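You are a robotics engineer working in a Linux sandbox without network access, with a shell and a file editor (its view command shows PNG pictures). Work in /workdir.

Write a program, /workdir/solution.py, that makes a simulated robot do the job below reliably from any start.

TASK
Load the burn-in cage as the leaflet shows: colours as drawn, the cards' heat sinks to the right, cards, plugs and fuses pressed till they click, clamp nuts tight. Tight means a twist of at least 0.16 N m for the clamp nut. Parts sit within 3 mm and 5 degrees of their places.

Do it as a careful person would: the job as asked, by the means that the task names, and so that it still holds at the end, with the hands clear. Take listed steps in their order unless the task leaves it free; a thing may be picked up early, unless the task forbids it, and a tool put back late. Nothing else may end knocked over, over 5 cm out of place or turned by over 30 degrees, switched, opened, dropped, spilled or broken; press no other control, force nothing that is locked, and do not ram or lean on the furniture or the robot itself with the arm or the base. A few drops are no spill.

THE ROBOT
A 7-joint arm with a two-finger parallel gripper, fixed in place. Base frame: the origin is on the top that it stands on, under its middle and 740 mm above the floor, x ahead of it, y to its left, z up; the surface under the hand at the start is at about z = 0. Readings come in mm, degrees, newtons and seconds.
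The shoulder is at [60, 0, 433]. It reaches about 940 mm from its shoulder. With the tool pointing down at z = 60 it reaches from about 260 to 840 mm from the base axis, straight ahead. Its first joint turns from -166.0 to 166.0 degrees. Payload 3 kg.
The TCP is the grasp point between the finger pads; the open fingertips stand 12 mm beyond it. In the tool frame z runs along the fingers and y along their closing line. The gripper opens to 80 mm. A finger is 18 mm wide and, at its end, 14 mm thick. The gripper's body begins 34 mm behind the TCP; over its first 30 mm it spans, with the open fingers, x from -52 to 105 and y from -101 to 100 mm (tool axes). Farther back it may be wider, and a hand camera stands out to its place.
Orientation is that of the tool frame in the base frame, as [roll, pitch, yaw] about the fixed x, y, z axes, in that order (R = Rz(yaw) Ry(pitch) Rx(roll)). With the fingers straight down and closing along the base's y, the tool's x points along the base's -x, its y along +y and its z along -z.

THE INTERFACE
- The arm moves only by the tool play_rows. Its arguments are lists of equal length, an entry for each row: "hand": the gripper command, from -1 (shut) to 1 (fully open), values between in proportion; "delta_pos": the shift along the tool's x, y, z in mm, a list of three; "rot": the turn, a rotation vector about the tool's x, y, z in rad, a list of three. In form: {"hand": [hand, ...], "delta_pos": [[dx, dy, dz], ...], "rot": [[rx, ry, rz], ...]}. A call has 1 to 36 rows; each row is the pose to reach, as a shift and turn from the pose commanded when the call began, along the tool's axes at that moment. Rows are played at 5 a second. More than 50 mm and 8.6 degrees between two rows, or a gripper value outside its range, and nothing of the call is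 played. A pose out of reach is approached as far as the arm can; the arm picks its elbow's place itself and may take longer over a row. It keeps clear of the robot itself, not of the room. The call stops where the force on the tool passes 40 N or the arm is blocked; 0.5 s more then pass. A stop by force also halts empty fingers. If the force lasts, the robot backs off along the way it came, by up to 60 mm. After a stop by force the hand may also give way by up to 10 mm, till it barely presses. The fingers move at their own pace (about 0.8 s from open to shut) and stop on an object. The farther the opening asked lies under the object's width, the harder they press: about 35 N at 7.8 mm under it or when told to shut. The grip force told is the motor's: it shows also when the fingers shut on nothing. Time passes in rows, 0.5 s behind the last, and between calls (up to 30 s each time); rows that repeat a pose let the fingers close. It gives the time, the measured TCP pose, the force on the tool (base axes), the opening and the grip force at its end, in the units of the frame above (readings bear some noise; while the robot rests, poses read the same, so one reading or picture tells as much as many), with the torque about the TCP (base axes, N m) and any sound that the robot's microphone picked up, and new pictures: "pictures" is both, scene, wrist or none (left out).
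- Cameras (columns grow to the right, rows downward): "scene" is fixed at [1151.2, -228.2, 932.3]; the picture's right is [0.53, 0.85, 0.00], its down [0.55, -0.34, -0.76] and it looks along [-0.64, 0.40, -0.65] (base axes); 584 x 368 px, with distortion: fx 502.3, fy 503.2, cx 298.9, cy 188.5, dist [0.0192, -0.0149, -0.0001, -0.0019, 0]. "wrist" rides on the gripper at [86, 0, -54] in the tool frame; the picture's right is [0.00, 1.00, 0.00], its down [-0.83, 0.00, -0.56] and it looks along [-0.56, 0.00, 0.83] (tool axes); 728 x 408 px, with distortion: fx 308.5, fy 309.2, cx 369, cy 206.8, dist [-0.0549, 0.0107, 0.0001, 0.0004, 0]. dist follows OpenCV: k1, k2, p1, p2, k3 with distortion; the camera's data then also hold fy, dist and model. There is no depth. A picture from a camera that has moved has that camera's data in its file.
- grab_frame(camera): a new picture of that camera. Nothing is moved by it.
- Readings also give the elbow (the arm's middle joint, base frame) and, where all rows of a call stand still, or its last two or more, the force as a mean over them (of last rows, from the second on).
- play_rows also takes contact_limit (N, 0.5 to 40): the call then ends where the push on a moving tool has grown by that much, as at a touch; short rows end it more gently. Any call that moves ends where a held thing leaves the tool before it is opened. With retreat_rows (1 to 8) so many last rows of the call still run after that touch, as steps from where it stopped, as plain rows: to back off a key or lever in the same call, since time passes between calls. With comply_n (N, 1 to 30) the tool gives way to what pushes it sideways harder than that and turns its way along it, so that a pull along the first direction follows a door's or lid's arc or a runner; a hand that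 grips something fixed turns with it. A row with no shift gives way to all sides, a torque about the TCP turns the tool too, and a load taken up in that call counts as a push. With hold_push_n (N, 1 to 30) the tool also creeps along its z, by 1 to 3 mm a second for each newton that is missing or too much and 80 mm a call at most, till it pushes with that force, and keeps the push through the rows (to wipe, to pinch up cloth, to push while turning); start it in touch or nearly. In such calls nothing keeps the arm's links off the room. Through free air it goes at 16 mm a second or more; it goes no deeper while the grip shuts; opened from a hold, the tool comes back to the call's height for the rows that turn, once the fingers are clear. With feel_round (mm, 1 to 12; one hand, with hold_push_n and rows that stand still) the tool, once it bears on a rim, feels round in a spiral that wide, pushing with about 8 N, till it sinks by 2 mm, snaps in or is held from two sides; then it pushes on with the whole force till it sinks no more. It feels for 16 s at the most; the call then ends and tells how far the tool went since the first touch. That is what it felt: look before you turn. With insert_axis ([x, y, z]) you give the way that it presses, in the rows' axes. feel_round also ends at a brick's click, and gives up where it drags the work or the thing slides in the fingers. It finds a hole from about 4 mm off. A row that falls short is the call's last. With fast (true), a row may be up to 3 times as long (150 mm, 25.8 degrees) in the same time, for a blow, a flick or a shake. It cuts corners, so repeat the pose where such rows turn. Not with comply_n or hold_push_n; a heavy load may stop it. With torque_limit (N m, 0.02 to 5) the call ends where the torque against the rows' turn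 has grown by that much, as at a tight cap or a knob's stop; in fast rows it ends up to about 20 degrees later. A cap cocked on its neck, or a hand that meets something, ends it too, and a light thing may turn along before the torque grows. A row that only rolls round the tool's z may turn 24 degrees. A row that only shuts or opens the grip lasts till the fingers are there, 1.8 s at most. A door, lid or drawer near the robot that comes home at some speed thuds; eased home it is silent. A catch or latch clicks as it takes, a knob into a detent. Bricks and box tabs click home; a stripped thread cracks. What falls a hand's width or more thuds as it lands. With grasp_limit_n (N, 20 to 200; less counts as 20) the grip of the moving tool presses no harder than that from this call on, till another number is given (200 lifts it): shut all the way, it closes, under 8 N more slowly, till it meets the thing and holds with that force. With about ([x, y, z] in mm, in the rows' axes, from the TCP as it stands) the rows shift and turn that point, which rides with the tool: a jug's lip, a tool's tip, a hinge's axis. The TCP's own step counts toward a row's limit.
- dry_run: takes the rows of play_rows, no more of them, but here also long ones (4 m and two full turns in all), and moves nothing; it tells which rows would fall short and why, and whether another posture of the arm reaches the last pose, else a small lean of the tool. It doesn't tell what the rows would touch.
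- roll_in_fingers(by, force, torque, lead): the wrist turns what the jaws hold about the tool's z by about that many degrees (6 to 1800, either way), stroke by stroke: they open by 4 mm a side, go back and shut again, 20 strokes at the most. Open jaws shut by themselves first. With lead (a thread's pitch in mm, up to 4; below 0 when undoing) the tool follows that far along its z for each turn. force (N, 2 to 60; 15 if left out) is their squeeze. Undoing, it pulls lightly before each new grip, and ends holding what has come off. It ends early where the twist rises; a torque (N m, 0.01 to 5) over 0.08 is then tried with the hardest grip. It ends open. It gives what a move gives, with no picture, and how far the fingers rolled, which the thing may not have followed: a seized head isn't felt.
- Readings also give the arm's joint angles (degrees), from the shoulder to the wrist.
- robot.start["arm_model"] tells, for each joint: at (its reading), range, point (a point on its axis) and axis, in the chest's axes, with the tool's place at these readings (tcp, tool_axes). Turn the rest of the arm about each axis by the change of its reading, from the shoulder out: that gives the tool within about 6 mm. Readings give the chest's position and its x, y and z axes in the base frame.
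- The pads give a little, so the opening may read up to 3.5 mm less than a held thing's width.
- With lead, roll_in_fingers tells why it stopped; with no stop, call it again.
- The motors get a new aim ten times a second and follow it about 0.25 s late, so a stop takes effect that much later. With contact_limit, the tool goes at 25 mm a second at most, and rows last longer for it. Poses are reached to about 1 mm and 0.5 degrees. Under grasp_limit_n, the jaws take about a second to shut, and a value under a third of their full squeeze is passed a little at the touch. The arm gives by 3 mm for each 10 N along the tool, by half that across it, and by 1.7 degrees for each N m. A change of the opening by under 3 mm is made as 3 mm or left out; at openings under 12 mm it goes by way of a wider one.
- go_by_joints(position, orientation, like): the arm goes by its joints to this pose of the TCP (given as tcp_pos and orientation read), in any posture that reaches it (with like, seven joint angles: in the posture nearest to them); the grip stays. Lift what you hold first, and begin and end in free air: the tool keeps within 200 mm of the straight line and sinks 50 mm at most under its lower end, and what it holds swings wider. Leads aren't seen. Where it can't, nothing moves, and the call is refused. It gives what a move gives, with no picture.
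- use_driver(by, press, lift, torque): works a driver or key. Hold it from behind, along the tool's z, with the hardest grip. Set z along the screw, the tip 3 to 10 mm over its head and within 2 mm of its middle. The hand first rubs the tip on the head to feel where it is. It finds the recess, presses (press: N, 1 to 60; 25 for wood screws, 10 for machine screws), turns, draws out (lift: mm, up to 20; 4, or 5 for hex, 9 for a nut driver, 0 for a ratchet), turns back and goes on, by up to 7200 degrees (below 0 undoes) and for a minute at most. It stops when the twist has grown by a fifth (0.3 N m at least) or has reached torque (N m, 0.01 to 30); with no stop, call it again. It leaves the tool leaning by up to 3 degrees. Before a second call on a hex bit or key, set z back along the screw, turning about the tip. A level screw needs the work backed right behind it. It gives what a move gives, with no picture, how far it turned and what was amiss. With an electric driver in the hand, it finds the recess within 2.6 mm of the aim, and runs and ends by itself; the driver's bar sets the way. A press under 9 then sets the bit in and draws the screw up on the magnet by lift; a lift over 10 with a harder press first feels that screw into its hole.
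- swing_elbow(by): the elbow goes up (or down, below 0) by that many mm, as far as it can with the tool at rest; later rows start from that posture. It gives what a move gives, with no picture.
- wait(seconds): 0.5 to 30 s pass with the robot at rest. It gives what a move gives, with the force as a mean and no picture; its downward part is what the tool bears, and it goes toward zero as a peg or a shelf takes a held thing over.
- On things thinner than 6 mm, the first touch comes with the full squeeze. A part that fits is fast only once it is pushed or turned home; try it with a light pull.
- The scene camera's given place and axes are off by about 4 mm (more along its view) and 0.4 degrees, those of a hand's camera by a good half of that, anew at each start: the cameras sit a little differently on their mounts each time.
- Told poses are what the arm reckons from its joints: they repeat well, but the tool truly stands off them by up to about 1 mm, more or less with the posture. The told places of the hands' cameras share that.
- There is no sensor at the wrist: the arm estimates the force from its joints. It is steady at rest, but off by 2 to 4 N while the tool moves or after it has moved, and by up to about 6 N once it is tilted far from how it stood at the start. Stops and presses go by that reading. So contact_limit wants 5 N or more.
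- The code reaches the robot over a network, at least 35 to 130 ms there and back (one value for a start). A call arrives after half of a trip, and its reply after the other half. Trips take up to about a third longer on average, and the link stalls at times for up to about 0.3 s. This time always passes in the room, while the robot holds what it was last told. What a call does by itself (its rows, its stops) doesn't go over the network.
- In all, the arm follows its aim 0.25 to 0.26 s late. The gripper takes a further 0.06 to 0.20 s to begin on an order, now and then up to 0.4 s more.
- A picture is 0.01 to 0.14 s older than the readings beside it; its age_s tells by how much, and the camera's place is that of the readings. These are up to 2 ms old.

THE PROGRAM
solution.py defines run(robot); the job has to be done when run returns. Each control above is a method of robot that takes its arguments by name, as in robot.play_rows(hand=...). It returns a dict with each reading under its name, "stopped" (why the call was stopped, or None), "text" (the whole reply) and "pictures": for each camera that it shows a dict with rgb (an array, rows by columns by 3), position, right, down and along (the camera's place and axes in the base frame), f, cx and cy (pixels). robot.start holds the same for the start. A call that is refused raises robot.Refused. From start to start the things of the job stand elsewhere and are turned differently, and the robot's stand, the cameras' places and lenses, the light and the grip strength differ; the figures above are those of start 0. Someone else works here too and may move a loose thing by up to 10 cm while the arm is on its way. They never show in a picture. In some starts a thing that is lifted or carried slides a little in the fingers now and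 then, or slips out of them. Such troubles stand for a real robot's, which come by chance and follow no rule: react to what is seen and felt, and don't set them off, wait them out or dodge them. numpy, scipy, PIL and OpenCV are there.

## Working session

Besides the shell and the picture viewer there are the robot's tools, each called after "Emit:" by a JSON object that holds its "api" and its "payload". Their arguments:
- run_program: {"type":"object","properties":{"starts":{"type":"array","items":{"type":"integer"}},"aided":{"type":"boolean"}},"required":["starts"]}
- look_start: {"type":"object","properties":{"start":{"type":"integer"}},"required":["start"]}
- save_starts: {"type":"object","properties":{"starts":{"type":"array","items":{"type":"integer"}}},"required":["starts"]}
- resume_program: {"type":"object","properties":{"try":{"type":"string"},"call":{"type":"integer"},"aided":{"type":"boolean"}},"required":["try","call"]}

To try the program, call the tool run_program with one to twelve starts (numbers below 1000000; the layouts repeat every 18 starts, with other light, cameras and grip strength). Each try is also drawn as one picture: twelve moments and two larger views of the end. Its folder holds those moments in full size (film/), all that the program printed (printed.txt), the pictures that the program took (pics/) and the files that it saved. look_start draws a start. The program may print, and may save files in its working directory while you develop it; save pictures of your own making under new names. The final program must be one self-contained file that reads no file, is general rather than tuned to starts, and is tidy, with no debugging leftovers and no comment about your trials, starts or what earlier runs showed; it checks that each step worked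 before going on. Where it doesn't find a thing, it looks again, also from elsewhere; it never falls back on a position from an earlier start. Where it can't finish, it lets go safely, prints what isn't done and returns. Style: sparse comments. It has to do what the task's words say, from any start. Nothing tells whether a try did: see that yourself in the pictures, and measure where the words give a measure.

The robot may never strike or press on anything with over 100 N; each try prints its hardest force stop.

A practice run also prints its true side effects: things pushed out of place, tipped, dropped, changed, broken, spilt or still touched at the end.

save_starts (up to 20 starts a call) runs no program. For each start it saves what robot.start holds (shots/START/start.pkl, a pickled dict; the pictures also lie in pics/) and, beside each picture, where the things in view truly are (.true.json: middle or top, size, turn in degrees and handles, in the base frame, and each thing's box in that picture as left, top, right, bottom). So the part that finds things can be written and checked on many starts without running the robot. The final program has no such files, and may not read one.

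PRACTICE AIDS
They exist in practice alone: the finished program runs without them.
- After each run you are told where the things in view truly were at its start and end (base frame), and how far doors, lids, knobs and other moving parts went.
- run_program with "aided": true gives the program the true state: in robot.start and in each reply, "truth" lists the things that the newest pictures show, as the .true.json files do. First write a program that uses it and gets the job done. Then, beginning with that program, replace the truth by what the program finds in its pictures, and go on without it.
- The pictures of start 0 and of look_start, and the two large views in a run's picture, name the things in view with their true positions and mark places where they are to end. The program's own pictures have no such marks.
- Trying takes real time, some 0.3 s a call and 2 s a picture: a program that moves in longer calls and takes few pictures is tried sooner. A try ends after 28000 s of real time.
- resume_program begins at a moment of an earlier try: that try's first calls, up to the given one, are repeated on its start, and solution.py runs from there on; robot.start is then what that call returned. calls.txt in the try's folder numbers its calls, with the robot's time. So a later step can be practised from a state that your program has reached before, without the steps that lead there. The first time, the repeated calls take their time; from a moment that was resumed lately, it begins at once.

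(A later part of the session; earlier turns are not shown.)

```bash
cd /workdir && cat src/c_body.py src/d_kit.py
```

```text
# ---------------------------------------------------------------- the arm's kinematics and room

LINKS = [(0, 0, 0), (0, 0, -90), (0, 316, 90), (82.5, 0, 90), (-82.5, 384, -90), (0, 0, 90), (88, 0, 90)]
TOOL = shift(z=207.0) @ turn(Z, 135.0)
READ_SIGN = np.array([1, 1, 1, -1, 1, -1, 1])
READ_ZERO = np.array([0, 0, 0, 0, 0, 180, 45])
LEVERS = np.array([9.0, 9.0, 7.0, 7.0, 4.0, 4.0, 2.0])  # about how many mm the hand moves for a degree
LINK_BOXES = [(1, (-55, -194, -55), (55, 55, 115)), (2, (-55, -55, -121), (130, 105, 55)),
              (3, (-130, -55, -55), (55, 120, 105)), (4, (-55, -55, -265), (55, 75, -130)),
              (4, (-50, 30, -150), (50, 128, 52)), (5, (-48, -51, -44), (132, 80, 56))]


def link_frames(joints):
    """The frames of the seven joints and of the tool, from the shoulder, for joint readings."""
    T, frames = np.eye(4), []
    for (a, d, alpha), q in zip(LINKS, np.radians(READ_ZERO + READ_SIGN * np.asarray(joints))):
        c, s, ca, sa = np.cos(q), np.sin(q), np.cos(np.radians(alpha)), np.sin(np.radians(alpha))
        T = T @ np.array([[c, -s, 0, a], [s * ca, c * ca, -sa, -sa * d], [s * sa, c * sa, ca, ca * d], [0, 0, 0, 1]])
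        frames.append(T)
    return frames + [T @ TOOL]


def postures(tool, limits, step=1.0):
    """Joint readings that reach a tool pose given from the shoulder, swept over the last joint."""
    last = tool @ inverse(TOOL)
    q7 = np.radians(READ_ZERO[6] + np.arange(limits[6, 0], limits[6, 1], step))
    x6 = np.outer(np.cos(q7), last[:3, 0]) - np.outer(np.sin(q7), last[:3, 1])
    y6 = np.tile(-last[:3, 2], (len(q7), 1))
    z6 = np.cross(x6, y6)
    wrist = last[:3, 3] - 88 * x6
    upper, fore, span = np.hypot(316, 82.5), np.hypot(384, 82.5), np.linalg.norm(wrist, axis=1)
    found = []
    with np.errstate(invalid="ignore"):
        bend = np.arccos((upper ** 2 + fore ** 2 - span ** 2) / (2 * upper * fore))
        q4 = np.arctan2(316, 82.5) + np.arctan2(384, 82.5) + bend - 2 * np.pi
        slant = np.arccos((fore ** 2 + span ** 2 - upper ** 2) / (2 * fore * span)) + np.arctan2(82.5, 384)
        wx, wy = np.sum(wrist * x6, 1), np.sum(wrist * y6, 1)
        for side in (1, -1):
            q6 = np.arctan2(wx, wy) + side * np.arccos(span * np.cos(slant) / np.hypot(wx, wy))
            z5 = np.sin(q6)[:, None] * x6 + np.cos(q6)[:, None] * y6
            x5 = np.cos(q6)[:, None] * x6 - np.sin(q6)[:, None] * y6
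            x4 = unit(z5 * np.sum(wrist * z5, 1)[:, None] - wrist)
            z4 = np.cross(x4, z5)
            q5 = np.arctan2(-np.sum(x5 * z4, 1), np.sum(x5 * x4, 1))
            z3 = np.sin(q4)[:, None] * x4 + np.cos(q4)[:, None] * z5
            x3 = np.cos(q4)[:, None] * x4 - np.sin(q4)[:, None] * z5
            for flip in (1, -1):
                q1, q2 = np.arctan2(flip * z3[:, 1], flip * z3[:, 0]), flip * np.arccos(z3[:, 2])
                z2 = np.c_[-np.sin(q1), np.cos(q1), 0 * q1]
                q3 = np.arctan2(np.sum(x3 * z2, 1), np.sum(x3 * np.cross(z2, z3), 1))
                found.append(np.degrees(np.c_[q1, q2, q3, q4, q5, q6, q7]))
        joints = (np.vstack(found) - READ_ZERO) * READ_SIGN
        joints[:, 5] = wrap(joints[:, 5])
        return joints[np.all((joints >= limits[:, 0]) & (joints <= limits[:, 1]), 1)]


def box(low, high, pose=np.eye(4)):
    """A box as its pose with the half sizes in the last row."""
    low, high = np.array(low, float), np.array(high, float)
    B = pose @ shift(*(low + high) / 2)
    B[3, :3] = np.abs(high - low) / 2
    return B


def corners_of(B):
    return apply(B, np.array(list(itertools.product((-1, 1), repeat=3))) * B[3, :3])


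def carry(T, boxes):
    boxes = np.array(boxes, float).reshape(-1, 4, 4)
    out = boxes.copy()
    out[:, :3] = T[:3, :3] @ boxes[:, :3]
    out[:, :3, 3] += T[:3, 3]
    return out


def clearance(first, second, each=False):
    """The least distance between two sets of boxes by separating axes, in all or to each of the second."""
    if not len(first) or not len(second):
        return 999.0
    A, B = first[:, None], second[None]
    R = np.swapaxes(A[..., :3, :3], -1, -2) @ B[..., :3, :3]
    t = np.einsum("...ji,...j->...i", A[..., :3, :3], B[..., :3, 3] - A[..., :3, 3])
    a, b = np.broadcast_arrays(A[..., 3, :3], B[..., 3, :3])
    S = np.abs(R)
    along_a = np.abs(t) - a - np.einsum("...ij,...j->...i", S, b)
    along_b = np.abs(np.einsum("...ij,...i->...j", R, t)) - b - np.einsum("...ij,...i->...j", S, a)
    apart = np.maximum(along_a.max(-1), along_b.max(-1))
    near = apart < 40
    if near.any():
        R, S, t, a, b = R[near], S[near], t[near], a[near], b[near]
        p, q = [1, 2, 0], [2, 0, 1]
        across = (np.abs(t[:, q, None] * R[:, p] - t[:, p, None] * R[:, q])
                  - a[:, p, None] * S[:, q] - a[:, q, None] * S[:, p]
                  - b[:, None, p] * S[:, :, q] - b[:, None, q] * S[:, :, p])
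        across = np.where(S < 0.999, across / np.sqrt(np.maximum(1 - R * R, 1e-4)), -999)
        apart[near] = np.maximum(apart[near], across.max((1, 2)))
    return apart.min(0) if each else float(apart.min())


def finger_boxes(opening):
    h = opening / 2
    parts = [((-9, h, -7), (9, h + 14, 10)), ((-7, h, 10), (7, h + 14, 12)),
             ((-10, h + 8, -15), (10, h + 21, -7)), ((-11, h + 12, -35), (11, h + 27, -15))]
    return np.array([box(np.multiply(low, (1, s, 1)), np.multiply(high, (1, s, 1))) for low, high in parts for s in (1, -1)])


HAND_BOXES = np.array([
    box((-19, -101, -44), (19, 101, -34)), box((-23, -103, -70), (23, 103, -44)), box((-29, -103, -118), (29, 103, -70)),
    box((-53, -17, -84), (-23, 17, -45)), box((-14, -14, -14), (14, 14, 14), shift(95, 0, -67) @ turn(Y, -34)),
    box((25, -7, -103), (85, 7, -70)), box((-46, -96, -165), (46, 96, -115))])


def arm_boxes(frames):
    return np.array([box(low, high, frames[k]) for k, low, high in LINK_BOXES])




# ---------------------------------------------------------------- the kit

SLOTS = 32.0 * (np.arange(6) - 2.5)
MAT, BOARD_EDGE = (-390.0, 390.0, -110.0, 190.0), (-123.0, 123.0, -93.0, 93.0)
MAT_Z, BOARD_Z, SOCKET_Z, PIN_Z, STUD_Z = 8.0, 32.4, 41.3, 53.0, 131.0
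CARD_Y, PLUG_Y, FUSE_Y, GUIDE_YS = 37.0, -40.0, -75.0, (-5.0, 79.0)
FUSE_XS, POST_XS = (-45.3, 45.3), (-108.0, 108.0)

BOARD = Shape().add(rectangle(0, 0, 123, 93), MAT_Z, 31).add(rectangle(0, 0, 120, 90), 30, BOARD_Z, "green")
for _x in SLOTS:
    BOARD.add(rectangle(_x, PLUG_Y, 10.4, 14.4), BOARD_Z, SOCKET_Z, "dark", "dark")
    BOARD.add(rectangle(_x, CARD_Y, 4.5, 26.9), BOARD_Z, SOCKET_Z, "dark", "dark")
for _x in POST_XS:
    BOARD.add(circle(_x, CARD_Y, 6.5, 6), BOARD_Z, STUD_Z)

GROUND_BOXES = np.array([box((-1500, -1500, -100), (1500, 1500, 0)), box((MAT[0], MAT[2], -1), (MAT[1], MAT[3], MAT_Z))])
CAGE_BOXES = np.array(
    [box((-124, -94, 0), (124, 94, BOARD_Z)), box((-91, -55, 0), (91, -25, SOCKET_Z)), box((-85, 10, 0), (85, 64, SOCKET_Z))]
    + [box((x + 11.5 * s, FUSE_Y - 8, 0), (x + 22 * s, FUSE_Y + 8, SOCKET_Z)) for x in FUSE_XS for s in (1, -1)]
    + [box((x - 7, CARD_Y - 7, 0), (x + 7, CARD_Y + 7, 114)) for x in POST_XS]
    + [box((x - 3, CARD_Y - 3, 0), (x + 3, CARD_Y + 3, STUD_Z)) for x in POST_XS]
    + [box((x - 3, y - 3, 0), (x + 3, y + 3, PIN_Z)) for x in (-104, 104) for y in GUIDE_YS])

# The robot's plate and the pole on it, and its foot and column, in the base frame.
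STAND_BOXES = np.array([box((-208, -128, 60), (153, 223, 101)), box((-198, 120, 100), (-110, 210, 125)),
                        box((-186, 133, 100), (-122, 197, 1100)), box((-125, -125, 0), (125, 125, 60))])
TRUNK_BOXES = np.array([box((-100, -100, 100), (135, 100, 240)), box((-10, -75, 240), (130, 75, 490))])


def inside(points, window):
    """How far points lie inside a window (x0, x1, y0, y1)."""
    x, y = points[..., 0], points[..., 1]
    return np.minimum(np.minimum(x - window[0], window[1] - x), np.minimum(y - window[2], window[3] - y))


def ground(points, blur=0.1):
    return MAT_Z * ramp(inside(points, MAT), -blur, blur) + (BOARD_Z - MAT_Z) * ramp(inside(points, BOARD_EDGE), -blur, blur)


def leaflet_boxes(sheet, half_width=215.0, front=3.0):
    """The leaflet on its stand; the sheet's frame has x along its foot and y up its face."""
    return np.array([box((-half_width, 0, -150), (half_width, 302, front), sheet)])


def holder_boxes(part):
    """The pins that a guide is kept on, or the posts and the rail that hold a card in the rack."""
    holders = {"guide": [((x - 3, -3, -25), (x + 3, 3, -4)) for x in (-104, 104)],
               "card": [((-6, 36 * s, -42), (6, 47 * s, -4)) for s in (1, -1)] + [((-4, -36, -42), (4, 36, -28))]}
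    return [box(low, high, part.pose) for low, high in holders.get(part.kind.name, [])]


def rest(height, axis=X, angle=0):
    """A part's pose over the point of the ground under its middle."""
    return shift(z=height) @ turn(axis, angle)


class Grip:
    """A way to hold a part: the tool's pose in the part's frame and the width between the pads."""

    def __init__(self, pose, width, cost, final):
        self.pose, self.width, self.cost, self.final = pose, width, cost, final


def pinch(tips, closing, along, width, cost, final):
    """The two grips with the fingertips at a point; they differ in the side that the camera is on."""
    poses = [shift(*tips - 12 * along) for _ in range(2)]
    for pose, side in zip(poses, (1, -1)):
        pose[:3, :3] = np.c_[np.cross(side * closing, along), side * closing, along]
    return [Grip(pose, width, cost, final) for pose in poses]


def grips(point, closing, width, down, leans, depth, cost=0.0, final=True):
    """Grips whose pads cover a point, with the fingertips that much deeper along down."""
    both = [pinch(np.add(point, down * depth), closing, apply(turn(closing, lean), down), width, cost, final) for lean in leans]
    return [pair[side] for side in (0, 1) for pair in both]


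def both_ways(*angles):
    return [0] + [sign * angle for angle in angles for sign in (1, -1)]


class Kind:
    """A sort of part, told in its own frame, which has the kit's axes when the part is seated.

    rests: how it is kept. lays: how it may be set down to be gripped anew. holds: the places
    (point, closing line, width, depth) by which it is taken when it lies askew. same: turns
    that change nothing. flip: a turn that only the marks (tint, points) tell. clear: its height
    over the seat when it is just clear of the cage. proud: that height when it is set in but not
    yet pressed or screwed home. releases: the heights at which it may be let go.
    """

    def __init__(self, name, shape, boxes, rests, grips, holds, lays=None, same=(), flip=None, marks=None,
                 clear=0.0, proud=0.0, releases=(0,), colour=None):
        self.name, self.shape, self.colour, self.label = name, shape, colour, f"{colour} {name}" if colour else name
        self.boxes = np.array([box(low, high) for low, high in boxes])
        self.rests, self.lays, self.grips, self.holds = rests, lays or rests, grips, holds
        self.same, self.flip, self.marks = [np.eye(4), *same], flip, marks
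        self.clear, self.proud, self.releases = clear, proud, releases
        self.clicks = name in ("card", "plug", "fuse")
        self.entered = proud + min(2.0 if self.clicks else 4.5, (clear - proud) / 3)

    def span(self, direction):
        return float(np.ptp(self.shape.corners @ direction))


class Part:
    def __init__(self, kind, pose, score=1.0):
        self.kind, self.pose, self.score = kind, pose, score
        self.home = self.seated = False

    @property
    def askew(self):
        return levelled(self.kind, self.pose) is None

    @property
    def blocker(self):
        return self.kind.shape, apply(self.pose, self.kind.shape.corners)

    @property
    def boxes(self):
        return carry(self.pose, self.kind.boxes)


def guide_kind():
    shape = Shape().add(rectangle(0, 0, 112, 6), -25, 25, "light")
    for x in (-104, 104):
        shape.add(circle(x, 0, 3), 24, 25, "hole", solid=False)
    for x in SLOTS:
        shape.add(rectangle(x, 3.6, 3.5, 2.4), 24, 25, "hole", solid=False)
    ways = grips((0, 0, 19), Y, 12, -Z, both_ways(10, 20), 8) + grips((0, 0, 20), Y, 12, -Z, both_ways(10, 20), 4.5, 1)
    holds = [((x, 0, 19), Y, 12, 6) for x in (0, -25, 25, -50, 50)]
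    marks = "hole", [(x + dx, y, 25.2) for x in SLOTS for dx in (-1.5, 1.5) for y in (2.5, 4.5)]
    return Kind("guide", shape, [((-112, -6, -25), (112, 6, 25))], [rest(25)], ways, holds, flip=turn(Z, 180), marks=marks, clear=21)


def card_kind(colour):
    shape = Shape().add(rectangle(0, 0, 6, 20), 24, 40, colour, colour, rounding=1.5)
    shape.add(rectangle(0, 0, 0.8, 40), -30, 30, None, "any").add(rectangle(0, 0, 0.8, 25), -40, -30)
    shape.add(rectangle(5, -8.5, 4, 12.5), -18, 10, solid=False)
    boxes = [((-6, -20, 24), (6, 20, 40)), ((-1, -40, -30), (1, 40, 30)), ((-1, -25, -40), (1, 25, -30)), ((0, -25, -22), (10, 30, 12))]
    ways = grips((0, 0, 33), X, 12, -Z, both_ways(12), 6) + grips((0, 0, 36), Y, 40, -Z, both_ways(12, 22, 32, 42), 4.5, 3)
    ways += grips((0, 0, 36), Y, 40, -Z, (47, -47, 52, -52), 4, 3)
    for y in (0, -9, 9):
        ways += grips((0, y, 35), X, 12, -Z, both_ways(12, 22), 4, 0.5 + abs(y) / 9)
    holds = [((0, y, 33), X, 12, 4) for y in (0, -14, 14)] + [((0, 0, z), Y, 40, depth) for z in (35, 40) for depth in (2, 4)]
    holds += [((0, y, z), X, 1.6, 5) for y in (-35, 36) for z in (-25, -8, 8, 25)] + [((0, y, -34), X, 1.6, 5) for y in (-20, 0, 20)]
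    holds += [((x, y, 32), Z, 16, 1.2) for x in (-3.5, 3.5) for y in (0, -11, 11)]
    marks = "metal", [(x, y, 10.2) for y in np.linspace(-19, 0, 8) for x in (5.5, 7.5)]
    return Kind("card", shape, boxes, [rest(42)], ways, holds, [rest(4, Y, -85.4), rest(9.5, Y, 94)],
                flip=turn(Z, 180), marks=marks, clear=39, proud=5.5, releases=(0, 12, 22), colour=colour)


def plug_kind(colour):
    shape = Shape().add(rectangle(0, 0, 8, 12), 5, 15, colour, colour, rounding=0.3)
    shape.add(rectangle(0, 0, 8, 12), -15, 5, None, "white", "white", rounding=0.3)
    ways = grips((0, 0, 11), X, 16, -Z, [0, 8, 14, 20, 26], 3.5) + grips((0, 0, 9), Y, 24, -Z, both_ways(18), 5, 0, False)
    ways += grips((2, 0, 0), Y, 24, -X, both_ways(20), 5, 0, False) + grips((2, 0, 0), Z, 30, -X, both_ways(20), 5, 0, False)
    ways += grips((6, 0, 0), Y, 24, -X, [0], 4, 2, False) + grips((6, 0, 0), Z, 30, -X, [0], 4, 2, False)
    ways += grips((3, 0, 8), Y, 24, -X, [-27, -33, -40, -46, -52], 4.5, 0, False)
    ways += grips((0, 6, 8), X, 16, -Y, [0, 20, 33, 45, 52], 5, 0, False) + grips((0, 6, 0), Z, 30, -Y, [0], 5, 0, False)
    ways += grips((0, 0, -9), Y, 24, Z, [0, 30, 42, 52], 5, 0, False)
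    holds = [((0, 0, z), axis, width, 3) for z in (0, -10, 10) for axis, width in ((X, 16), (Y, 24))] + [((0, 0, 0), Z, 30, 3)]
    return Kind("plug", shape, [((-8, -12, -15), (8, 12, 15))], [rest(15), rest(8, Y, 90), rest(12, X, 90)], ways, holds,
                same=[turn(Z, 180)], clear=7, proud=1.5, colour=colour)


def fuse_kind():
    shape = Shape().add(circle(0, 0, 4.9), -12, 12, None, "cream", pose=turn(Y, 90))
    for end in (turn(Y, 90), turn(Y, -90)):
        shape.add(circle(0, 0, 5.15), 12, 18.4, "any", "any", pose=end).add(circle(0, 0, 4.3), 18, 19, "other", solid=False, pose=end)
    ways = grips((0, 0, 0), X, 38, -Z, [0], 1.5) + grips((0, 0, 0), Y, 10, -Z, [0], 2.6, 1)
    for x in (0, -8, 8, -14, 14):
        ways += grips((x, 0, 0), Y, 10, -Z, [0], 3.2, abs(x) / 8, False)[:1]
    same = [turn(X, roll) @ turn(Z, yaw) for roll in both_ways(12, 18, 23) for yaw in (0, 180)]
    holds = [((x, 0, 0), Y, 10, 2.5) for x in both_ways(3, 6, 10, 14)]
    return Kind("fuse", shape, [((-19, -5.1, -5.1), (19, 5.1, 5.1))], [rest(5.15)], ways, holds,
                same=same[1:], clear=6.4, proud=3.4, releases=(3.4,))


def bar_kind():
    shape = Shape().add(rectangle(0, 0, 120, 9), -4, 4, "steel", rounding=0.6)
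    for x in POST_XS:
        shape.add(circle(x, 0, 3.5), 3, 4, "hole", solid=False)
    ways = []
    for x in (0, -25, 25, -50, 50):
        ways += grips((x, 0, 0.5), Y, 18, -Z, both_ways(8) if x else [0], 3.3, abs(x) / 12)
    holds = [((x, 0, 0), Y, 18, 2.5) for x in both_ways(25, 50)]
    return Kind("bar", shape, [((-120, -9, -4), (120, 9, 4))], [rest(12), rest(4)], ways, holds, [rest(4)], [turn(Z, 180)], clear=16)


def nut_kind():
    shape = Shape().add(circle(0, 0, 12), -3, 7, "dark", "dark", "dark").add(circle(0, 0, 2.9), 6, 7, "hole", solid=False)
    shape.add(circle(0, 0, 6.5), -7, -3, None, "yellow", "yellow")
    flat = apply(turn(Z, 15), X)
    ways = grips((0, 0, 3), flat, 23.2, -Z, [0], 4.5)[:1] + grips((0, 0, 3), flat, 23.2, -Z, [15, 30, 45, 90, 135, 180], 4, 0, False)
    holds = [((0, 0, 2), apply(turn(Z, angle), flat), 23.2, 4) for angle in range(0, 180, 30)]
    marks = "yellow", [(x, y, -7.2) for x, y in circle(0, 0, 4.7)]
    return Kind("nut", shape, [((-11, -11, -3), (11, 11, 7)), ((-6, -6, -7), (6, 6, -3))], [rest(7), rest(12, X, 90)], ways, holds,
                same=[turn(Z, a) for a in range(30, 360, 30)], flip=shift(z=4) @ turn(X, 180), marks=marks, clear=8, proud=4.6)


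GUIDE, FUSE, BAR, NUT = guide_kind(), fuse_kind(), bar_kind(), nut_kind()
CARDS, PLUGS = {c: card_kind(c) for c in COLOURS}, {c: plug_kind(c) for c in COLOURS}


def seats(card_colours, plug_colours):
    """The leaflet's steps in their order: a kind of part and its place."""
    steps = [(GUIDE, shift(0, y, 57.4) @ turn(Z, yaw)) for y, yaw in zip(GUIDE_YS, (0, 180))]
    steps += [(CARDS[c], shift(x, CARD_Y, 74)) for c, x in zip(card_colours, SLOTS)]
    steps += [(PLUGS[c], shift(x, PLUG_Y, 50.4)) for c, x in zip(plug_colours, SLOTS)]
    steps += [(FUSE, shift(x, FUSE_Y, 41)) for x in FUSE_XS]
    return steps + [(BAR, shift(0, CARD_Y, 119))] + [(NUT, shift(x, CARD_Y, 130)) for x in POST_XS]
```

```bash
cd /workdir && cat src/e_arm.py src/f_find.py
```

```text
# ---------------------------------------------------------------- moving the arm

class Trouble(Exception):
    """A step did not work out."""


class Arm:
    """Moves the tool in the kit frame and keeps the hand and the links off known things."""

    def __init__(self, robot):
        self.robot, self.reading = robot, robot.start
        model = robot.start["arm_model"]
        self.limits = np.array(model["range"], float)
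        self.shoulder_in_base = shift(*np.add(robot.start["chest position"], model["point"][0]))
        self.base, self.aim = np.eye(4), tool_pose(robot.start)
        self.mount = shift(86, 0, -54) @ twist((-26.8, -26.8, 87.1))
        self.width, self.gain, self.clicks = 80.0, 1.0, 0
        self.fixtures, self.parts, self.failures, self.refused = {}, [], [], []
        self.held, self.hold, self.held_width = None, None, 0.0

    def move_frame(self, origin):
        self.base, self.aim = inverse(origin) @ self.base, inverse(origin) @ self.aim

    @property
    def pose(self):
        return self.base @ tool_pose(self.reading)

    @property
    def joints(self):
        return np.array(self.reading["joint angles"], float)

    @property
    def shoulder(self):
        return self.base @ self.shoulder_in_base

    @property
    def slipped(self):
        return bool(self.held) and self.width == 0 and self.reading["opening"] < max(self.held_width - 5, self.held_width / 3)

    def call(self, control, **arguments):
        self.reading = getattr(self.robot, control)(**arguments)
        sounds = " ".join(line for line in self.reading["text"].splitlines() if line.startswith("heard"))
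        self.clicks += "snap" in sounds or "click" in sounds
        if self.slipped:
            raise Trouble(f"the {self.held.kind.label} slipped out of the fingers")
        return self.reading["stopped"]

    # -- what is free

    def obstacles(self, without=None):
        groups = [carry(self.base, STAND_BOXES), *self.fixtures.values()]
        groups += [p.boxes for p in self.parts if p is not without and p is not self.held]
        return np.concatenate(groups)

    def hand_boxes(self, tool):
        groups = [HAND_BOXES, finger_boxes(self.reading["opening"])]
        if self.held:
            groups.append(carry(inverse(self.hold), self.held.kind.boxes))
        return carry(tool, np.concatenate(groups))

    def was_refused(self, joints):
        """Whether postures are like one that the robot would not take; the first and last joint hardly matter there."""
        near = np.zeros(np.shape(joints)[:-1], bool)
        for refused in self.refused:
            near |= np.all(np.abs(joints - refused) < (30, 15, 20, 4, 25, 15, 30), -1)
        return near

    def room_at(self, joints, obstacles):
        frames = [self.shoulder @ f for f in link_frames(joints)]
        obstacles = np.concatenate([obstacles, GROUND_BOXES])
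        hand = clearance(self.hand_boxes(frames[-1]), np.concatenate([obstacles, carry(self.base, TRUNK_BOXES)]))
        return min(hand, clearance(arm_boxes(frames), obstacles))

    def posture(self, tool, near=None):
        """The best joint angles for a tool pose and how awkward they are, or None."""
        Q = postures(inverse(self.shoulder) @ tool, self.limits, 2.0)
        margins = np.minimum(Q - self.limits[:, 0], self.limits[:, 1] - Q)
        margins[:, 3] = np.minimum(3 * margins[:, 3], Q[:, 3] - 35)
        keep = (margins.min(1) > 4) & (np.abs(Q[:, 2]) < 75) & ~self.was_refused(Q)
        if not keep.any():
            return None
        Q, margins = Q[keep], margins[keep]
        awkward = np.sum(np.clip(1 - margins / 20, 0, None) ** 2, 1) * 4 + (Q[:, 2] / 25) ** 2 + (Q[:, 4] / 90) ** 2
        best = np.argmin(awkward + (0 if near is None else np.sum(((Q - near) / 30) ** 2, 1)))
        return Q[best], float(awkward[best])

    def headroom(self, tool, joints, heights):
        """The greatest of these heights over a pose that the arm reaches without a wide swing, or the least."""
        for height in sorted(heights, reverse=True):
            found = self.posture(backed(height, tool), joints)
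            if found and np.abs(found[0] - joints).max() < 20 + height / 4:
                break
        return height

    # -- straight moves

    def play(self, poses, **options):
        rows = [inverse(self.aim) @ p for p in poses]
        start = self.aim
        why = self.call(
            "play_rows", hand=[float(np.clip(self.width / 40 - 1, -1, 1))] * len(rows), delta_pos=[r[:3, 3].tolist() for r in rows],
            rot=[np.radians(rotation_of(r)).tolist() for r in rows], **options)
        self.aim = poses[-1]
        way = poses[-1][:3, 3] - start[:3, 3]
        if why and "row's line" in why and norm(way) > 0.5:
            self.aim = blend(start, poses[-1], (self.pose[:3, 3] - start[:3, 3]) @ way / (way @ way))
        elif why or {"hold_push_n", "comply_n"} & set(options):
            self.aim = self.pose
        return not why

    def line(self, goal, step=25.0, rest=1, **options):
        """Goes straight to a pose; tells whether it got there without a stop."""
        distance, angle = gap(self.aim, goal)
        count = int(np.ceil(max(min(distance / step, 36 - rest), distance / 45, angle / 6, 1)))
        if count + rest > 36:
            return self.line(blend(self.aim, goal, 0.5), step, 0, **options) and self.line(goal, step, rest, **options)
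        return self.play([blend(self.aim, goal, (k + 1) / count) for k in range(count)] + [goal] * rest, **options)

    def grip(self, width, **options):
        self.width = width
        self.play([self.aim], **options)
        return self.reading["opening"]

    # -- long moves

    def path_is_free(self, a, b, obstacles, margin):
        ends = min(self.room_at(q, obstacles) for q in (a, b))
        steps = np.linspace(0, 1, int(np.abs(b - a).max() / 3) + 3)[1:-1]
        way = a + np.outer(steps, b - a)
        return not self.was_refused(way[len(way) // 3:]).any() and all(self.room_at(q, obstacles) >= min(margin, ends - 1) for q in way)

    def raised(self, joints, height):
        if not height:
            return joints
        tool = self.shoulder @ link_frames(joints)[-1]
        inward = unit((self.shoulder[:3, 3] - tool[:3, 3]) * (1, 1, 0))
        for sideways in (0, 0.3, -0.3, -0.6):
            found = self.posture(shift(*(Z + sideways * inward) * height) @ tool, joints)
            if found and np.abs(found[0] - joints).max() < 60:
                return found[0]
        return None

    def route(self, goal):
        """Postures that lead to the goal's, by way of higher ones where that is needed, or None."""
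        start, obstacles = self.joints, self.obstacles()
        heights = sorted(itertools.product((0, 50, 110, 190, 280), repeat=2), key=sum)
        ups = {h: self.raised(start, h) for h in {pair[0] for pair in heights}}
        downs = {h: self.raised(goal, h) for h in ups}
        for margin, (up, down) in itertools.product((25, 12), heights):
            if ups[up] is None or downs[down] is None:
                continue
            nodes = [start] + [ups[up]] * bool(up) + [downs[down]] * bool(down) + [goal]
            if all(self.room_at(q, obstacles) >= margin for q in nodes[1:-1]) and all(
                    self.path_is_free(a, b, obstacles, margin) for a, b in zip(nodes, nodes[1:])):
                return nodes
        return self.detour(start, goal, obstacles, 15) or self.detour(start, goal, obstacles, 7) or None

    def detour(self, start, goal, obstacles, margin):
        """Postures between two others, found by growing a random tree from each."""
        rng, ends = np.random.default_rng(0), [(q, self.room_at(q, obstacles) - 1) for q in (start, goal)]
        bounds = self.limits[:, 0] + 3, self.limits[:, 1] - 3

        def free_stretch(a, b):
            count = int(norm((b - a) * LEVERS) / 25) + 1
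            for k in range(count):
                q = a + (b - a) * (k + 1) / count
                least = min([margin] + [room + norm((q - end) * LEVERS) / 30 for end, room in ends])
                if self.room_at(q, obstacles) < least or link_frames(q)[-1][2, 2] > 0.2:
                    return k / count
            return 1.0

        def grow(tree, target):
            branch = min(tree, key=lambda branch: norm((branch[-1] - target) * LEVERS))
            share = free_stretch(branch[-1], target)
            if share:
                tree.append(branch + [branch[-1] + (target - branch[-1]) * share])
            return share

        def length(nodes):
            return sum(norm((b - a) * LEVERS) for a, b in zip(nodes, nodes[1:]))

        def pulled_tight(nodes):
            for _ in range(150):
                if len(nodes) > 2:
                    k = rng.integers(1, len(nodes) - 1)
                    before, via, after = nodes[k - 1:k + 2]
                    moved = np.clip(via + ((before + after) / 2 - via) * rng.uniform(0, 0.7, 7), *bounds)
                    for piece in ([before, after], [before, moved, after])[rng.random() > 0.2:]:
                        if length(piece) < length([before, via, after]) and all(free_stretch(*pair) == 1 for pair in zip(piece, piece[1:])):
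                            nodes = nodes[:k - 1] + piece + nodes[k + 2:]
                            break
            return nodes

        trees, ways = ([[start]], [[goal]]), []
        for k in range(600):
            mine, other = trees[k % 2], trees[1 - k % 2]
            target = rng.normal(mine[rng.integers(len(mine))][-1], rng.choice((30, 70, 150)) / LEVERS)
            if not self.was_refused(target) and grow(mine, np.clip(target, *bounds)) and grow(other, mine[-1][-1]) == 1:
                ways.append(trees[0][-1][:-1] + trees[1][-1][::-1])
            if len(ways) == 5:
                break
        return ways and pulled_tight(min(ways, key=length))

    def swing(self, a, b, goal=None):
        """Moves by the joints, in pieces over which the tool goes almost straight; tells whether the robot agreed."""
        first, middle, last = (self.shoulder @ link_frames(q)[-1] for q in (a, (a + b) / 2, b))
        if norm(middle[:3, 3] - (first[:3, 3] + last[:3, 3]) / 2) < 20 and np.abs(b - a).max() < 120:
            aim = last if goal is None else goal
            T = inverse(self.base) @ aim
            angles = Rotation.from_matrix(T[:3, :3]).as_euler("xyz", degrees=True)
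            try:
                why = self.call("go_by_joints", position=T[:3, 3].tolist(), orientation=angles.tolist(), like=b.tolist())
            except self.robot.Refused:
                if np.abs(b - a).max() < 15:
                    self.refused.append(b)
                    return False
            else:
                self.aim = self.pose if why else aim
                if why:
                    raise Trouble("a move was stopped")
                return True
        return self.swing(a, (a + b) / 2) and self.swing((a + b) / 2, b, goal)

    def go(self, goal, near=None):
        """Goes to a pose by a free way; tells whether there was one."""
        for _ in range(4):
            found = self.posture(goal, near)
            nodes = found and self.route(found[0])
            if not nodes:
                break
            if all(self.swing(a, b, goal if b is nodes[-1] else None) for a, b in zip(nodes, nodes[1:])):
                return True
        return False

    def travel(self, goal, near):
        if not self.go(goal, near):
            raise Trouble("the arm found no free way")

    # -- pictures

    def look(self, goal=None, step=25.0):
        """Takes a picture, here or at the end of a straight move."""
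        if not (self.play([self.aim], pictures="wrist") if goal is None else self.line(goal, step, 2, pictures="wrist")):
            raise Trouble("a move was stopped")
        view = View(self.reading["pictures"]["wrist"], self.pose @ self.mount, self.pose, self.reading["opening"], self.gain)
        view.hide_box(carry(self.base, STAND_BOXES)[0])
        return view

    def look_at(self, point, distance, yaws=range(0, 360, 30), leans=(-30, -15, 0), square=0.0):
        """Points the hand's camera at a place from the handiest of these sides and takes a picture."""
        obstacles, options = self.obstacles(), []
        for yaw, (rank, lean) in itertools.product(yaws, enumerate(leans)):
            tool = hand_down((0, 0, 0), yaw, lean)
            tool = shift(*(point - apply(tool @ self.mount, distance * Z))) @ tool
            found = self.posture(tool)
            if found:
                options.append((found[1] + rank + np.abs(found[0] - self.joints).max() / 60 + square * abs(tool[1, 1]), tool, found[0]))
        options.sort(key=lambda option: option[0])
        for _, tool, joints in itertools.islice((option for option in options if self.room_at(option[2], obstacles) > 25), 2):
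            if self.go(tool, joints):
                return self.look()
        return None


# ---------------------------------------------------------------- finding the board and the leaflet

def level_grid(window, step, z):
    xs, ys = np.meshgrid(np.arange(window[0], window[1], step), np.arange(window[2], window[3], step))
    return np.stack([xs, ys, np.full(xs.shape, float(z))], -1)


def vote(views, points, tints):
    """For each tint, how well the views agree that these points have it, from -1 to 1."""
    sums, count = {tint: 0 for tint in tints}, np.zeros(points.shape[:-1], np.float32)
    for view in views:
        uv = view.project(points)
        depth = (points - view.pose[:3, 3]) @ view.pose[:3, 2]
        weight = (view.shows(uv) * (depth > 20) * ramp(-unit(points - view.pose[:3, 3])[..., 2], 0.3, 0.9) ** 2).astype(np.float32)
        count += weight
        for tint in tints:
            sums[tint] = sums[tint] + weight * (2 * sample(view.mask(tint), uv) - 1)
    return {tint: sums[tint] / (count + 0.02) for tint in tints}


def find_board(views, centre, span, step):
    """The board's rough pose, from the dark green of the board on the light green of the mat."""
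    window = (centre[0] - span, centre[0] + span, centre[1] - span, centre[1] + span)
    layers = []
    for z, tint, (x0, x1, y0, y1) in ((MAT_Z, "mat", MAT), (BOARD_Z, "green", (-120, 120, -90, 90))):
        seen = vote(views, level_grid(window, step, z), [tint])[tint]
        layers.append((seen, np.array([(x0, y0), (x1, y0), (x1, y1), (x0, y1)])))
    half, best = int(480 / step), (-np.inf, None)
    for yaw in np.arange(0, 360, 3.0):
        score = 0
        for seen, corners in layers:
            stencil = np.zeros((2 * half + 1, 2 * half + 1), np.float32)
            for border, value in ((30, -1), (0, 1)):
                outline = (corners + border * np.sign(corners)) @ turn(Z, yaw)[:2, :2].T / step + half
                cv2.fillConvexPoly(stencil, np.round(outline * 16).astype(np.int32), value, shift=4)
            score = score + cv2.filter2D(seen, -1, stencil / np.abs(stencil).sum(), borderType=cv2.BORDER_CONSTANT)
        _, top, _, (i, j) = cv2.minMaxLoc(score)
        if top > best[0]:
            best = top, shift(window[0] + i * step, window[2] + j * step) @ turn(Z, yaw)
    return best


def fit_board(views, spread, reaches, blockers=(), start=np.eye(4)):
    """The board's pose, the error of the camera's mount if spread has six numbers for that too, and the share seen."""
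    def poses(x):
        return start @ nudge(x), nudge(x[6:]) if len(x) > 6 else np.eye(4)

    def state(x):
        origin, error = poses(x)
        return apply(origin, BOARD.corners), [v.pose @ error for v in views]

    x, share = fit(BOARD, views, state, spread, reaches, blockers)
    return *poses(x), share


def locate_kit(arm):
    """Moves the working frame onto the board and calibrates the hand's camera on it."""
    def reframe(origin, views):
        origin = shift(*origin[:2, 3]) @ turn(Z, heading(origin[:, 0]))
        arm.move_frame(origin)
        for view in views:
            view.pose = inverse(origin) @ view.pose
            view.tool = None if view.tool is None else inverse(origin) @ view.tool

    arm.fixtures, arm.gain, views = {"unknown": np.array([box((-2000, -2000, -100), (2000, 2000, 240))])}, 1.0, []
    for bearing in (None, 0, 45, -45, 90, -90):
        if bearing is not None:
            view = arm.look_at(apply(arm.base @ turn(Z, bearing), 480 * X), 470, leans=(-15, 0))
            views += [view] if view else []
        picture = arm.robot.grab_frame(camera="scene")["pictures"]["scene"]
        scene = View(picture, arm.base @ View.told_pose(picture))
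        score, origin = find_board(views + [scene], apply(arm.base, 200 * X), 1000, 6.0)
        if score < 0.4:
            continue
        reframe(origin, views + [scene])
        view = arm.look_at(BOARD_Z * Z, 380, leans=(-15, 0, -30))
        if view:
            views.append(view)
            starts = [find_board(some, (0, 0), 500, 4.0)[1] for some in ([view], views + [scene])]
            fits = [fit_board([view], (10, 10, 3, 0.01, 0.01, 3), (12, 12, 9, 6, 4, 3, 2), start=start) for start in starts]
            origin, _, share = max(fits, key=lambda found: found[2])
            if share > 0.68:
                break
    else:
        raise Trouble("the cage's board was not found")
    views = views[-1:]
    reframe(origin, views)
    arm.fixtures = {"cage": CAGE_BOXES, "unknown": np.array([box((-520, -260, 0), (520, 240, 120))]),
                    "leaflet": leaflet_boxes(shift(0, 200) @ turn(X, 60), 310, 15)}
    first = heading(-views[0].tool[:, 0])
    for offset, distance, leans in ((90, 250, (-30, -15)), (180, 290, (0, -15)), (270, 250, (-30, -15)), (0, 270, (10, 0))):
        view = arm.look_at(BOARD_Z * Z, distance, first + offset + np.array([0, -25, 25]), leans)
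        views += [view] if view else []
    origin, error, share = fit_board(views, (5, 5, 0.01, 0.01, 0.01, 2, 4, 4, 4, 1, 1, 1), (12, 9, 7, 5, 4, 3, 2, 2))
    note("calibrated", round(share, 2), len(views), error[:3, 3], rotation_of(error))
    if share < 0.6 or len(views) < 3:
        raise Trouble("the hand's camera could not be calibrated")
    arm.mount = arm.mount @ error
    for view in views:
        view.pose = view.pose @ error
    reframe(origin, views)
    balance_colours(arm, views)
    return views


def balance_colours(arm, views):
    """Takes out the light's strength and cast, with the mat as the reference."""
    points = level_grid(MAT, 6, MAT_Z).reshape(-1, 3)
    points = points[inside(points, BOARD_EDGE) < -15]
    colours = []
    for view in views:
        uv = view.project(points)
        on_mat = view.shows(uv) & (sample(view.mask("mat") - view.mask("green"), uv) > 0.3)
        colours.append(sample(view.rgb, uv)[on_mat])
    arm.gain = np.array([96, 115, 101]) / np.median(np.vstack(colours), 0)
    for view in views:
        view.rgb, view.maps = view.rgb * np.float32(arm.gain), {}


DRAWING_AT = np.array([102, 48.5, 0])
DRAWING = Shape().add(rectangle(*DRAWING_AT[:2], 46, 34.8), -1, 0, "hole", solid=False)


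def sheet_pose(x, y, yaw):
    """The leaflet's frame from the place of its drawing, the one headed 'from above'."""
    return shift(x, y, 42) @ turn(Z, yaw) @ turn(X, 60) @ shift(*-DRAWING_AT)


def find_leaflet(views):
    """The leaflet's pose, or None."""
    green = [(x, y) for x in np.linspace(-41, 41, 7) for y in (-31.5, -7.5)] + [(x, y) for x in (-39, 39) for y in (-20, 3, 23)]
    paper = [(x, y) for x in np.linspace(-42, 42, 5) for y in (-39, 39)] + [(x, y) for x in (-50, 50) for y in (-30, -10, 10, 30)]
    probes = DRAWING_AT + np.array([(x, y, 0) for x, y in green + paper])
    weights = np.r_[np.ones(len(green)) / len(green), -np.ones(len(paper)) / len(paper)] / 2
    places, best = level_grid((-320, 340, 215, 330), 4, 0).reshape(-1, 1, 3), (0.45, None)
    for yaw in (-12, -6, 0, 6, 12):
        scores = vote(views, places + apply(sheet_pose(0, 0, yaw), probes), ["mat"])["mat"] @ weights
        if scores.max() > best[0]:
            best = scores.max(), np.r_[places[np.argmax(scores), 0, :2], yaw]
    if best[1] is None:
        return None
    x, share = fit(DRAWING, views, lambda x: (apply(sheet_pose(*best[1] + x), DRAWING.corners), [v.pose for v in views]),
                   (4, 4, 4), (10, 8, 6, 4, 3, 2), [(BOARD, BOARD.corners)])
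    return sheet_pose(*best[1] + x) if share > 0.3 else None


def read_colours(view, sheet):
    """The cards' and the plugs' colours from left to right, or None if one of them is unclear."""
    def placed(x):
        return sheet @ shift(*DRAWING_AT) @ nudge(x) @ shift(*-DRAWING_AT)

    x, share = fit(DRAWING, [view], lambda x: (apply(placed(x), DRAWING.corners), [view.pose]), (4, 4, 4, 3, 3, 3), (12, 9, 6, 4, 3, 2))
    rows = []
    for heights in ((55.5, 56.5, 57.5, 66, 67, 68), (30.5, 32, 33.5, 35, 36.5)):
        spots = [[(DRAWING_AT[0] + slot * 11.8 / 32 + dx, y, 0) for y in heights for dx in (-2, -1, 0, 1, 2)] for slot in SLOTS]
        uv = view.project(apply(placed(x), spots))
        red, green, blue = np.moveaxis(sample(view.rgb, uv), -1, 0)
        marks = np.array([red - green, np.minimum(red, green) - blue, blue - (red + green) / 2]) / (red + green + blue + 20)
        marks = np.percentile(marks, 75, axis=-1)
        _, second, first = np.sort(marks, 0)
        if share < 0.5 or not view.shows(uv).all() or first.min() < 0.04 or np.any(first < 1.4 * second):
            return None
        rows.append([COLOURS[k] for k in np.argmax(marks, 0)])
    return rows
```

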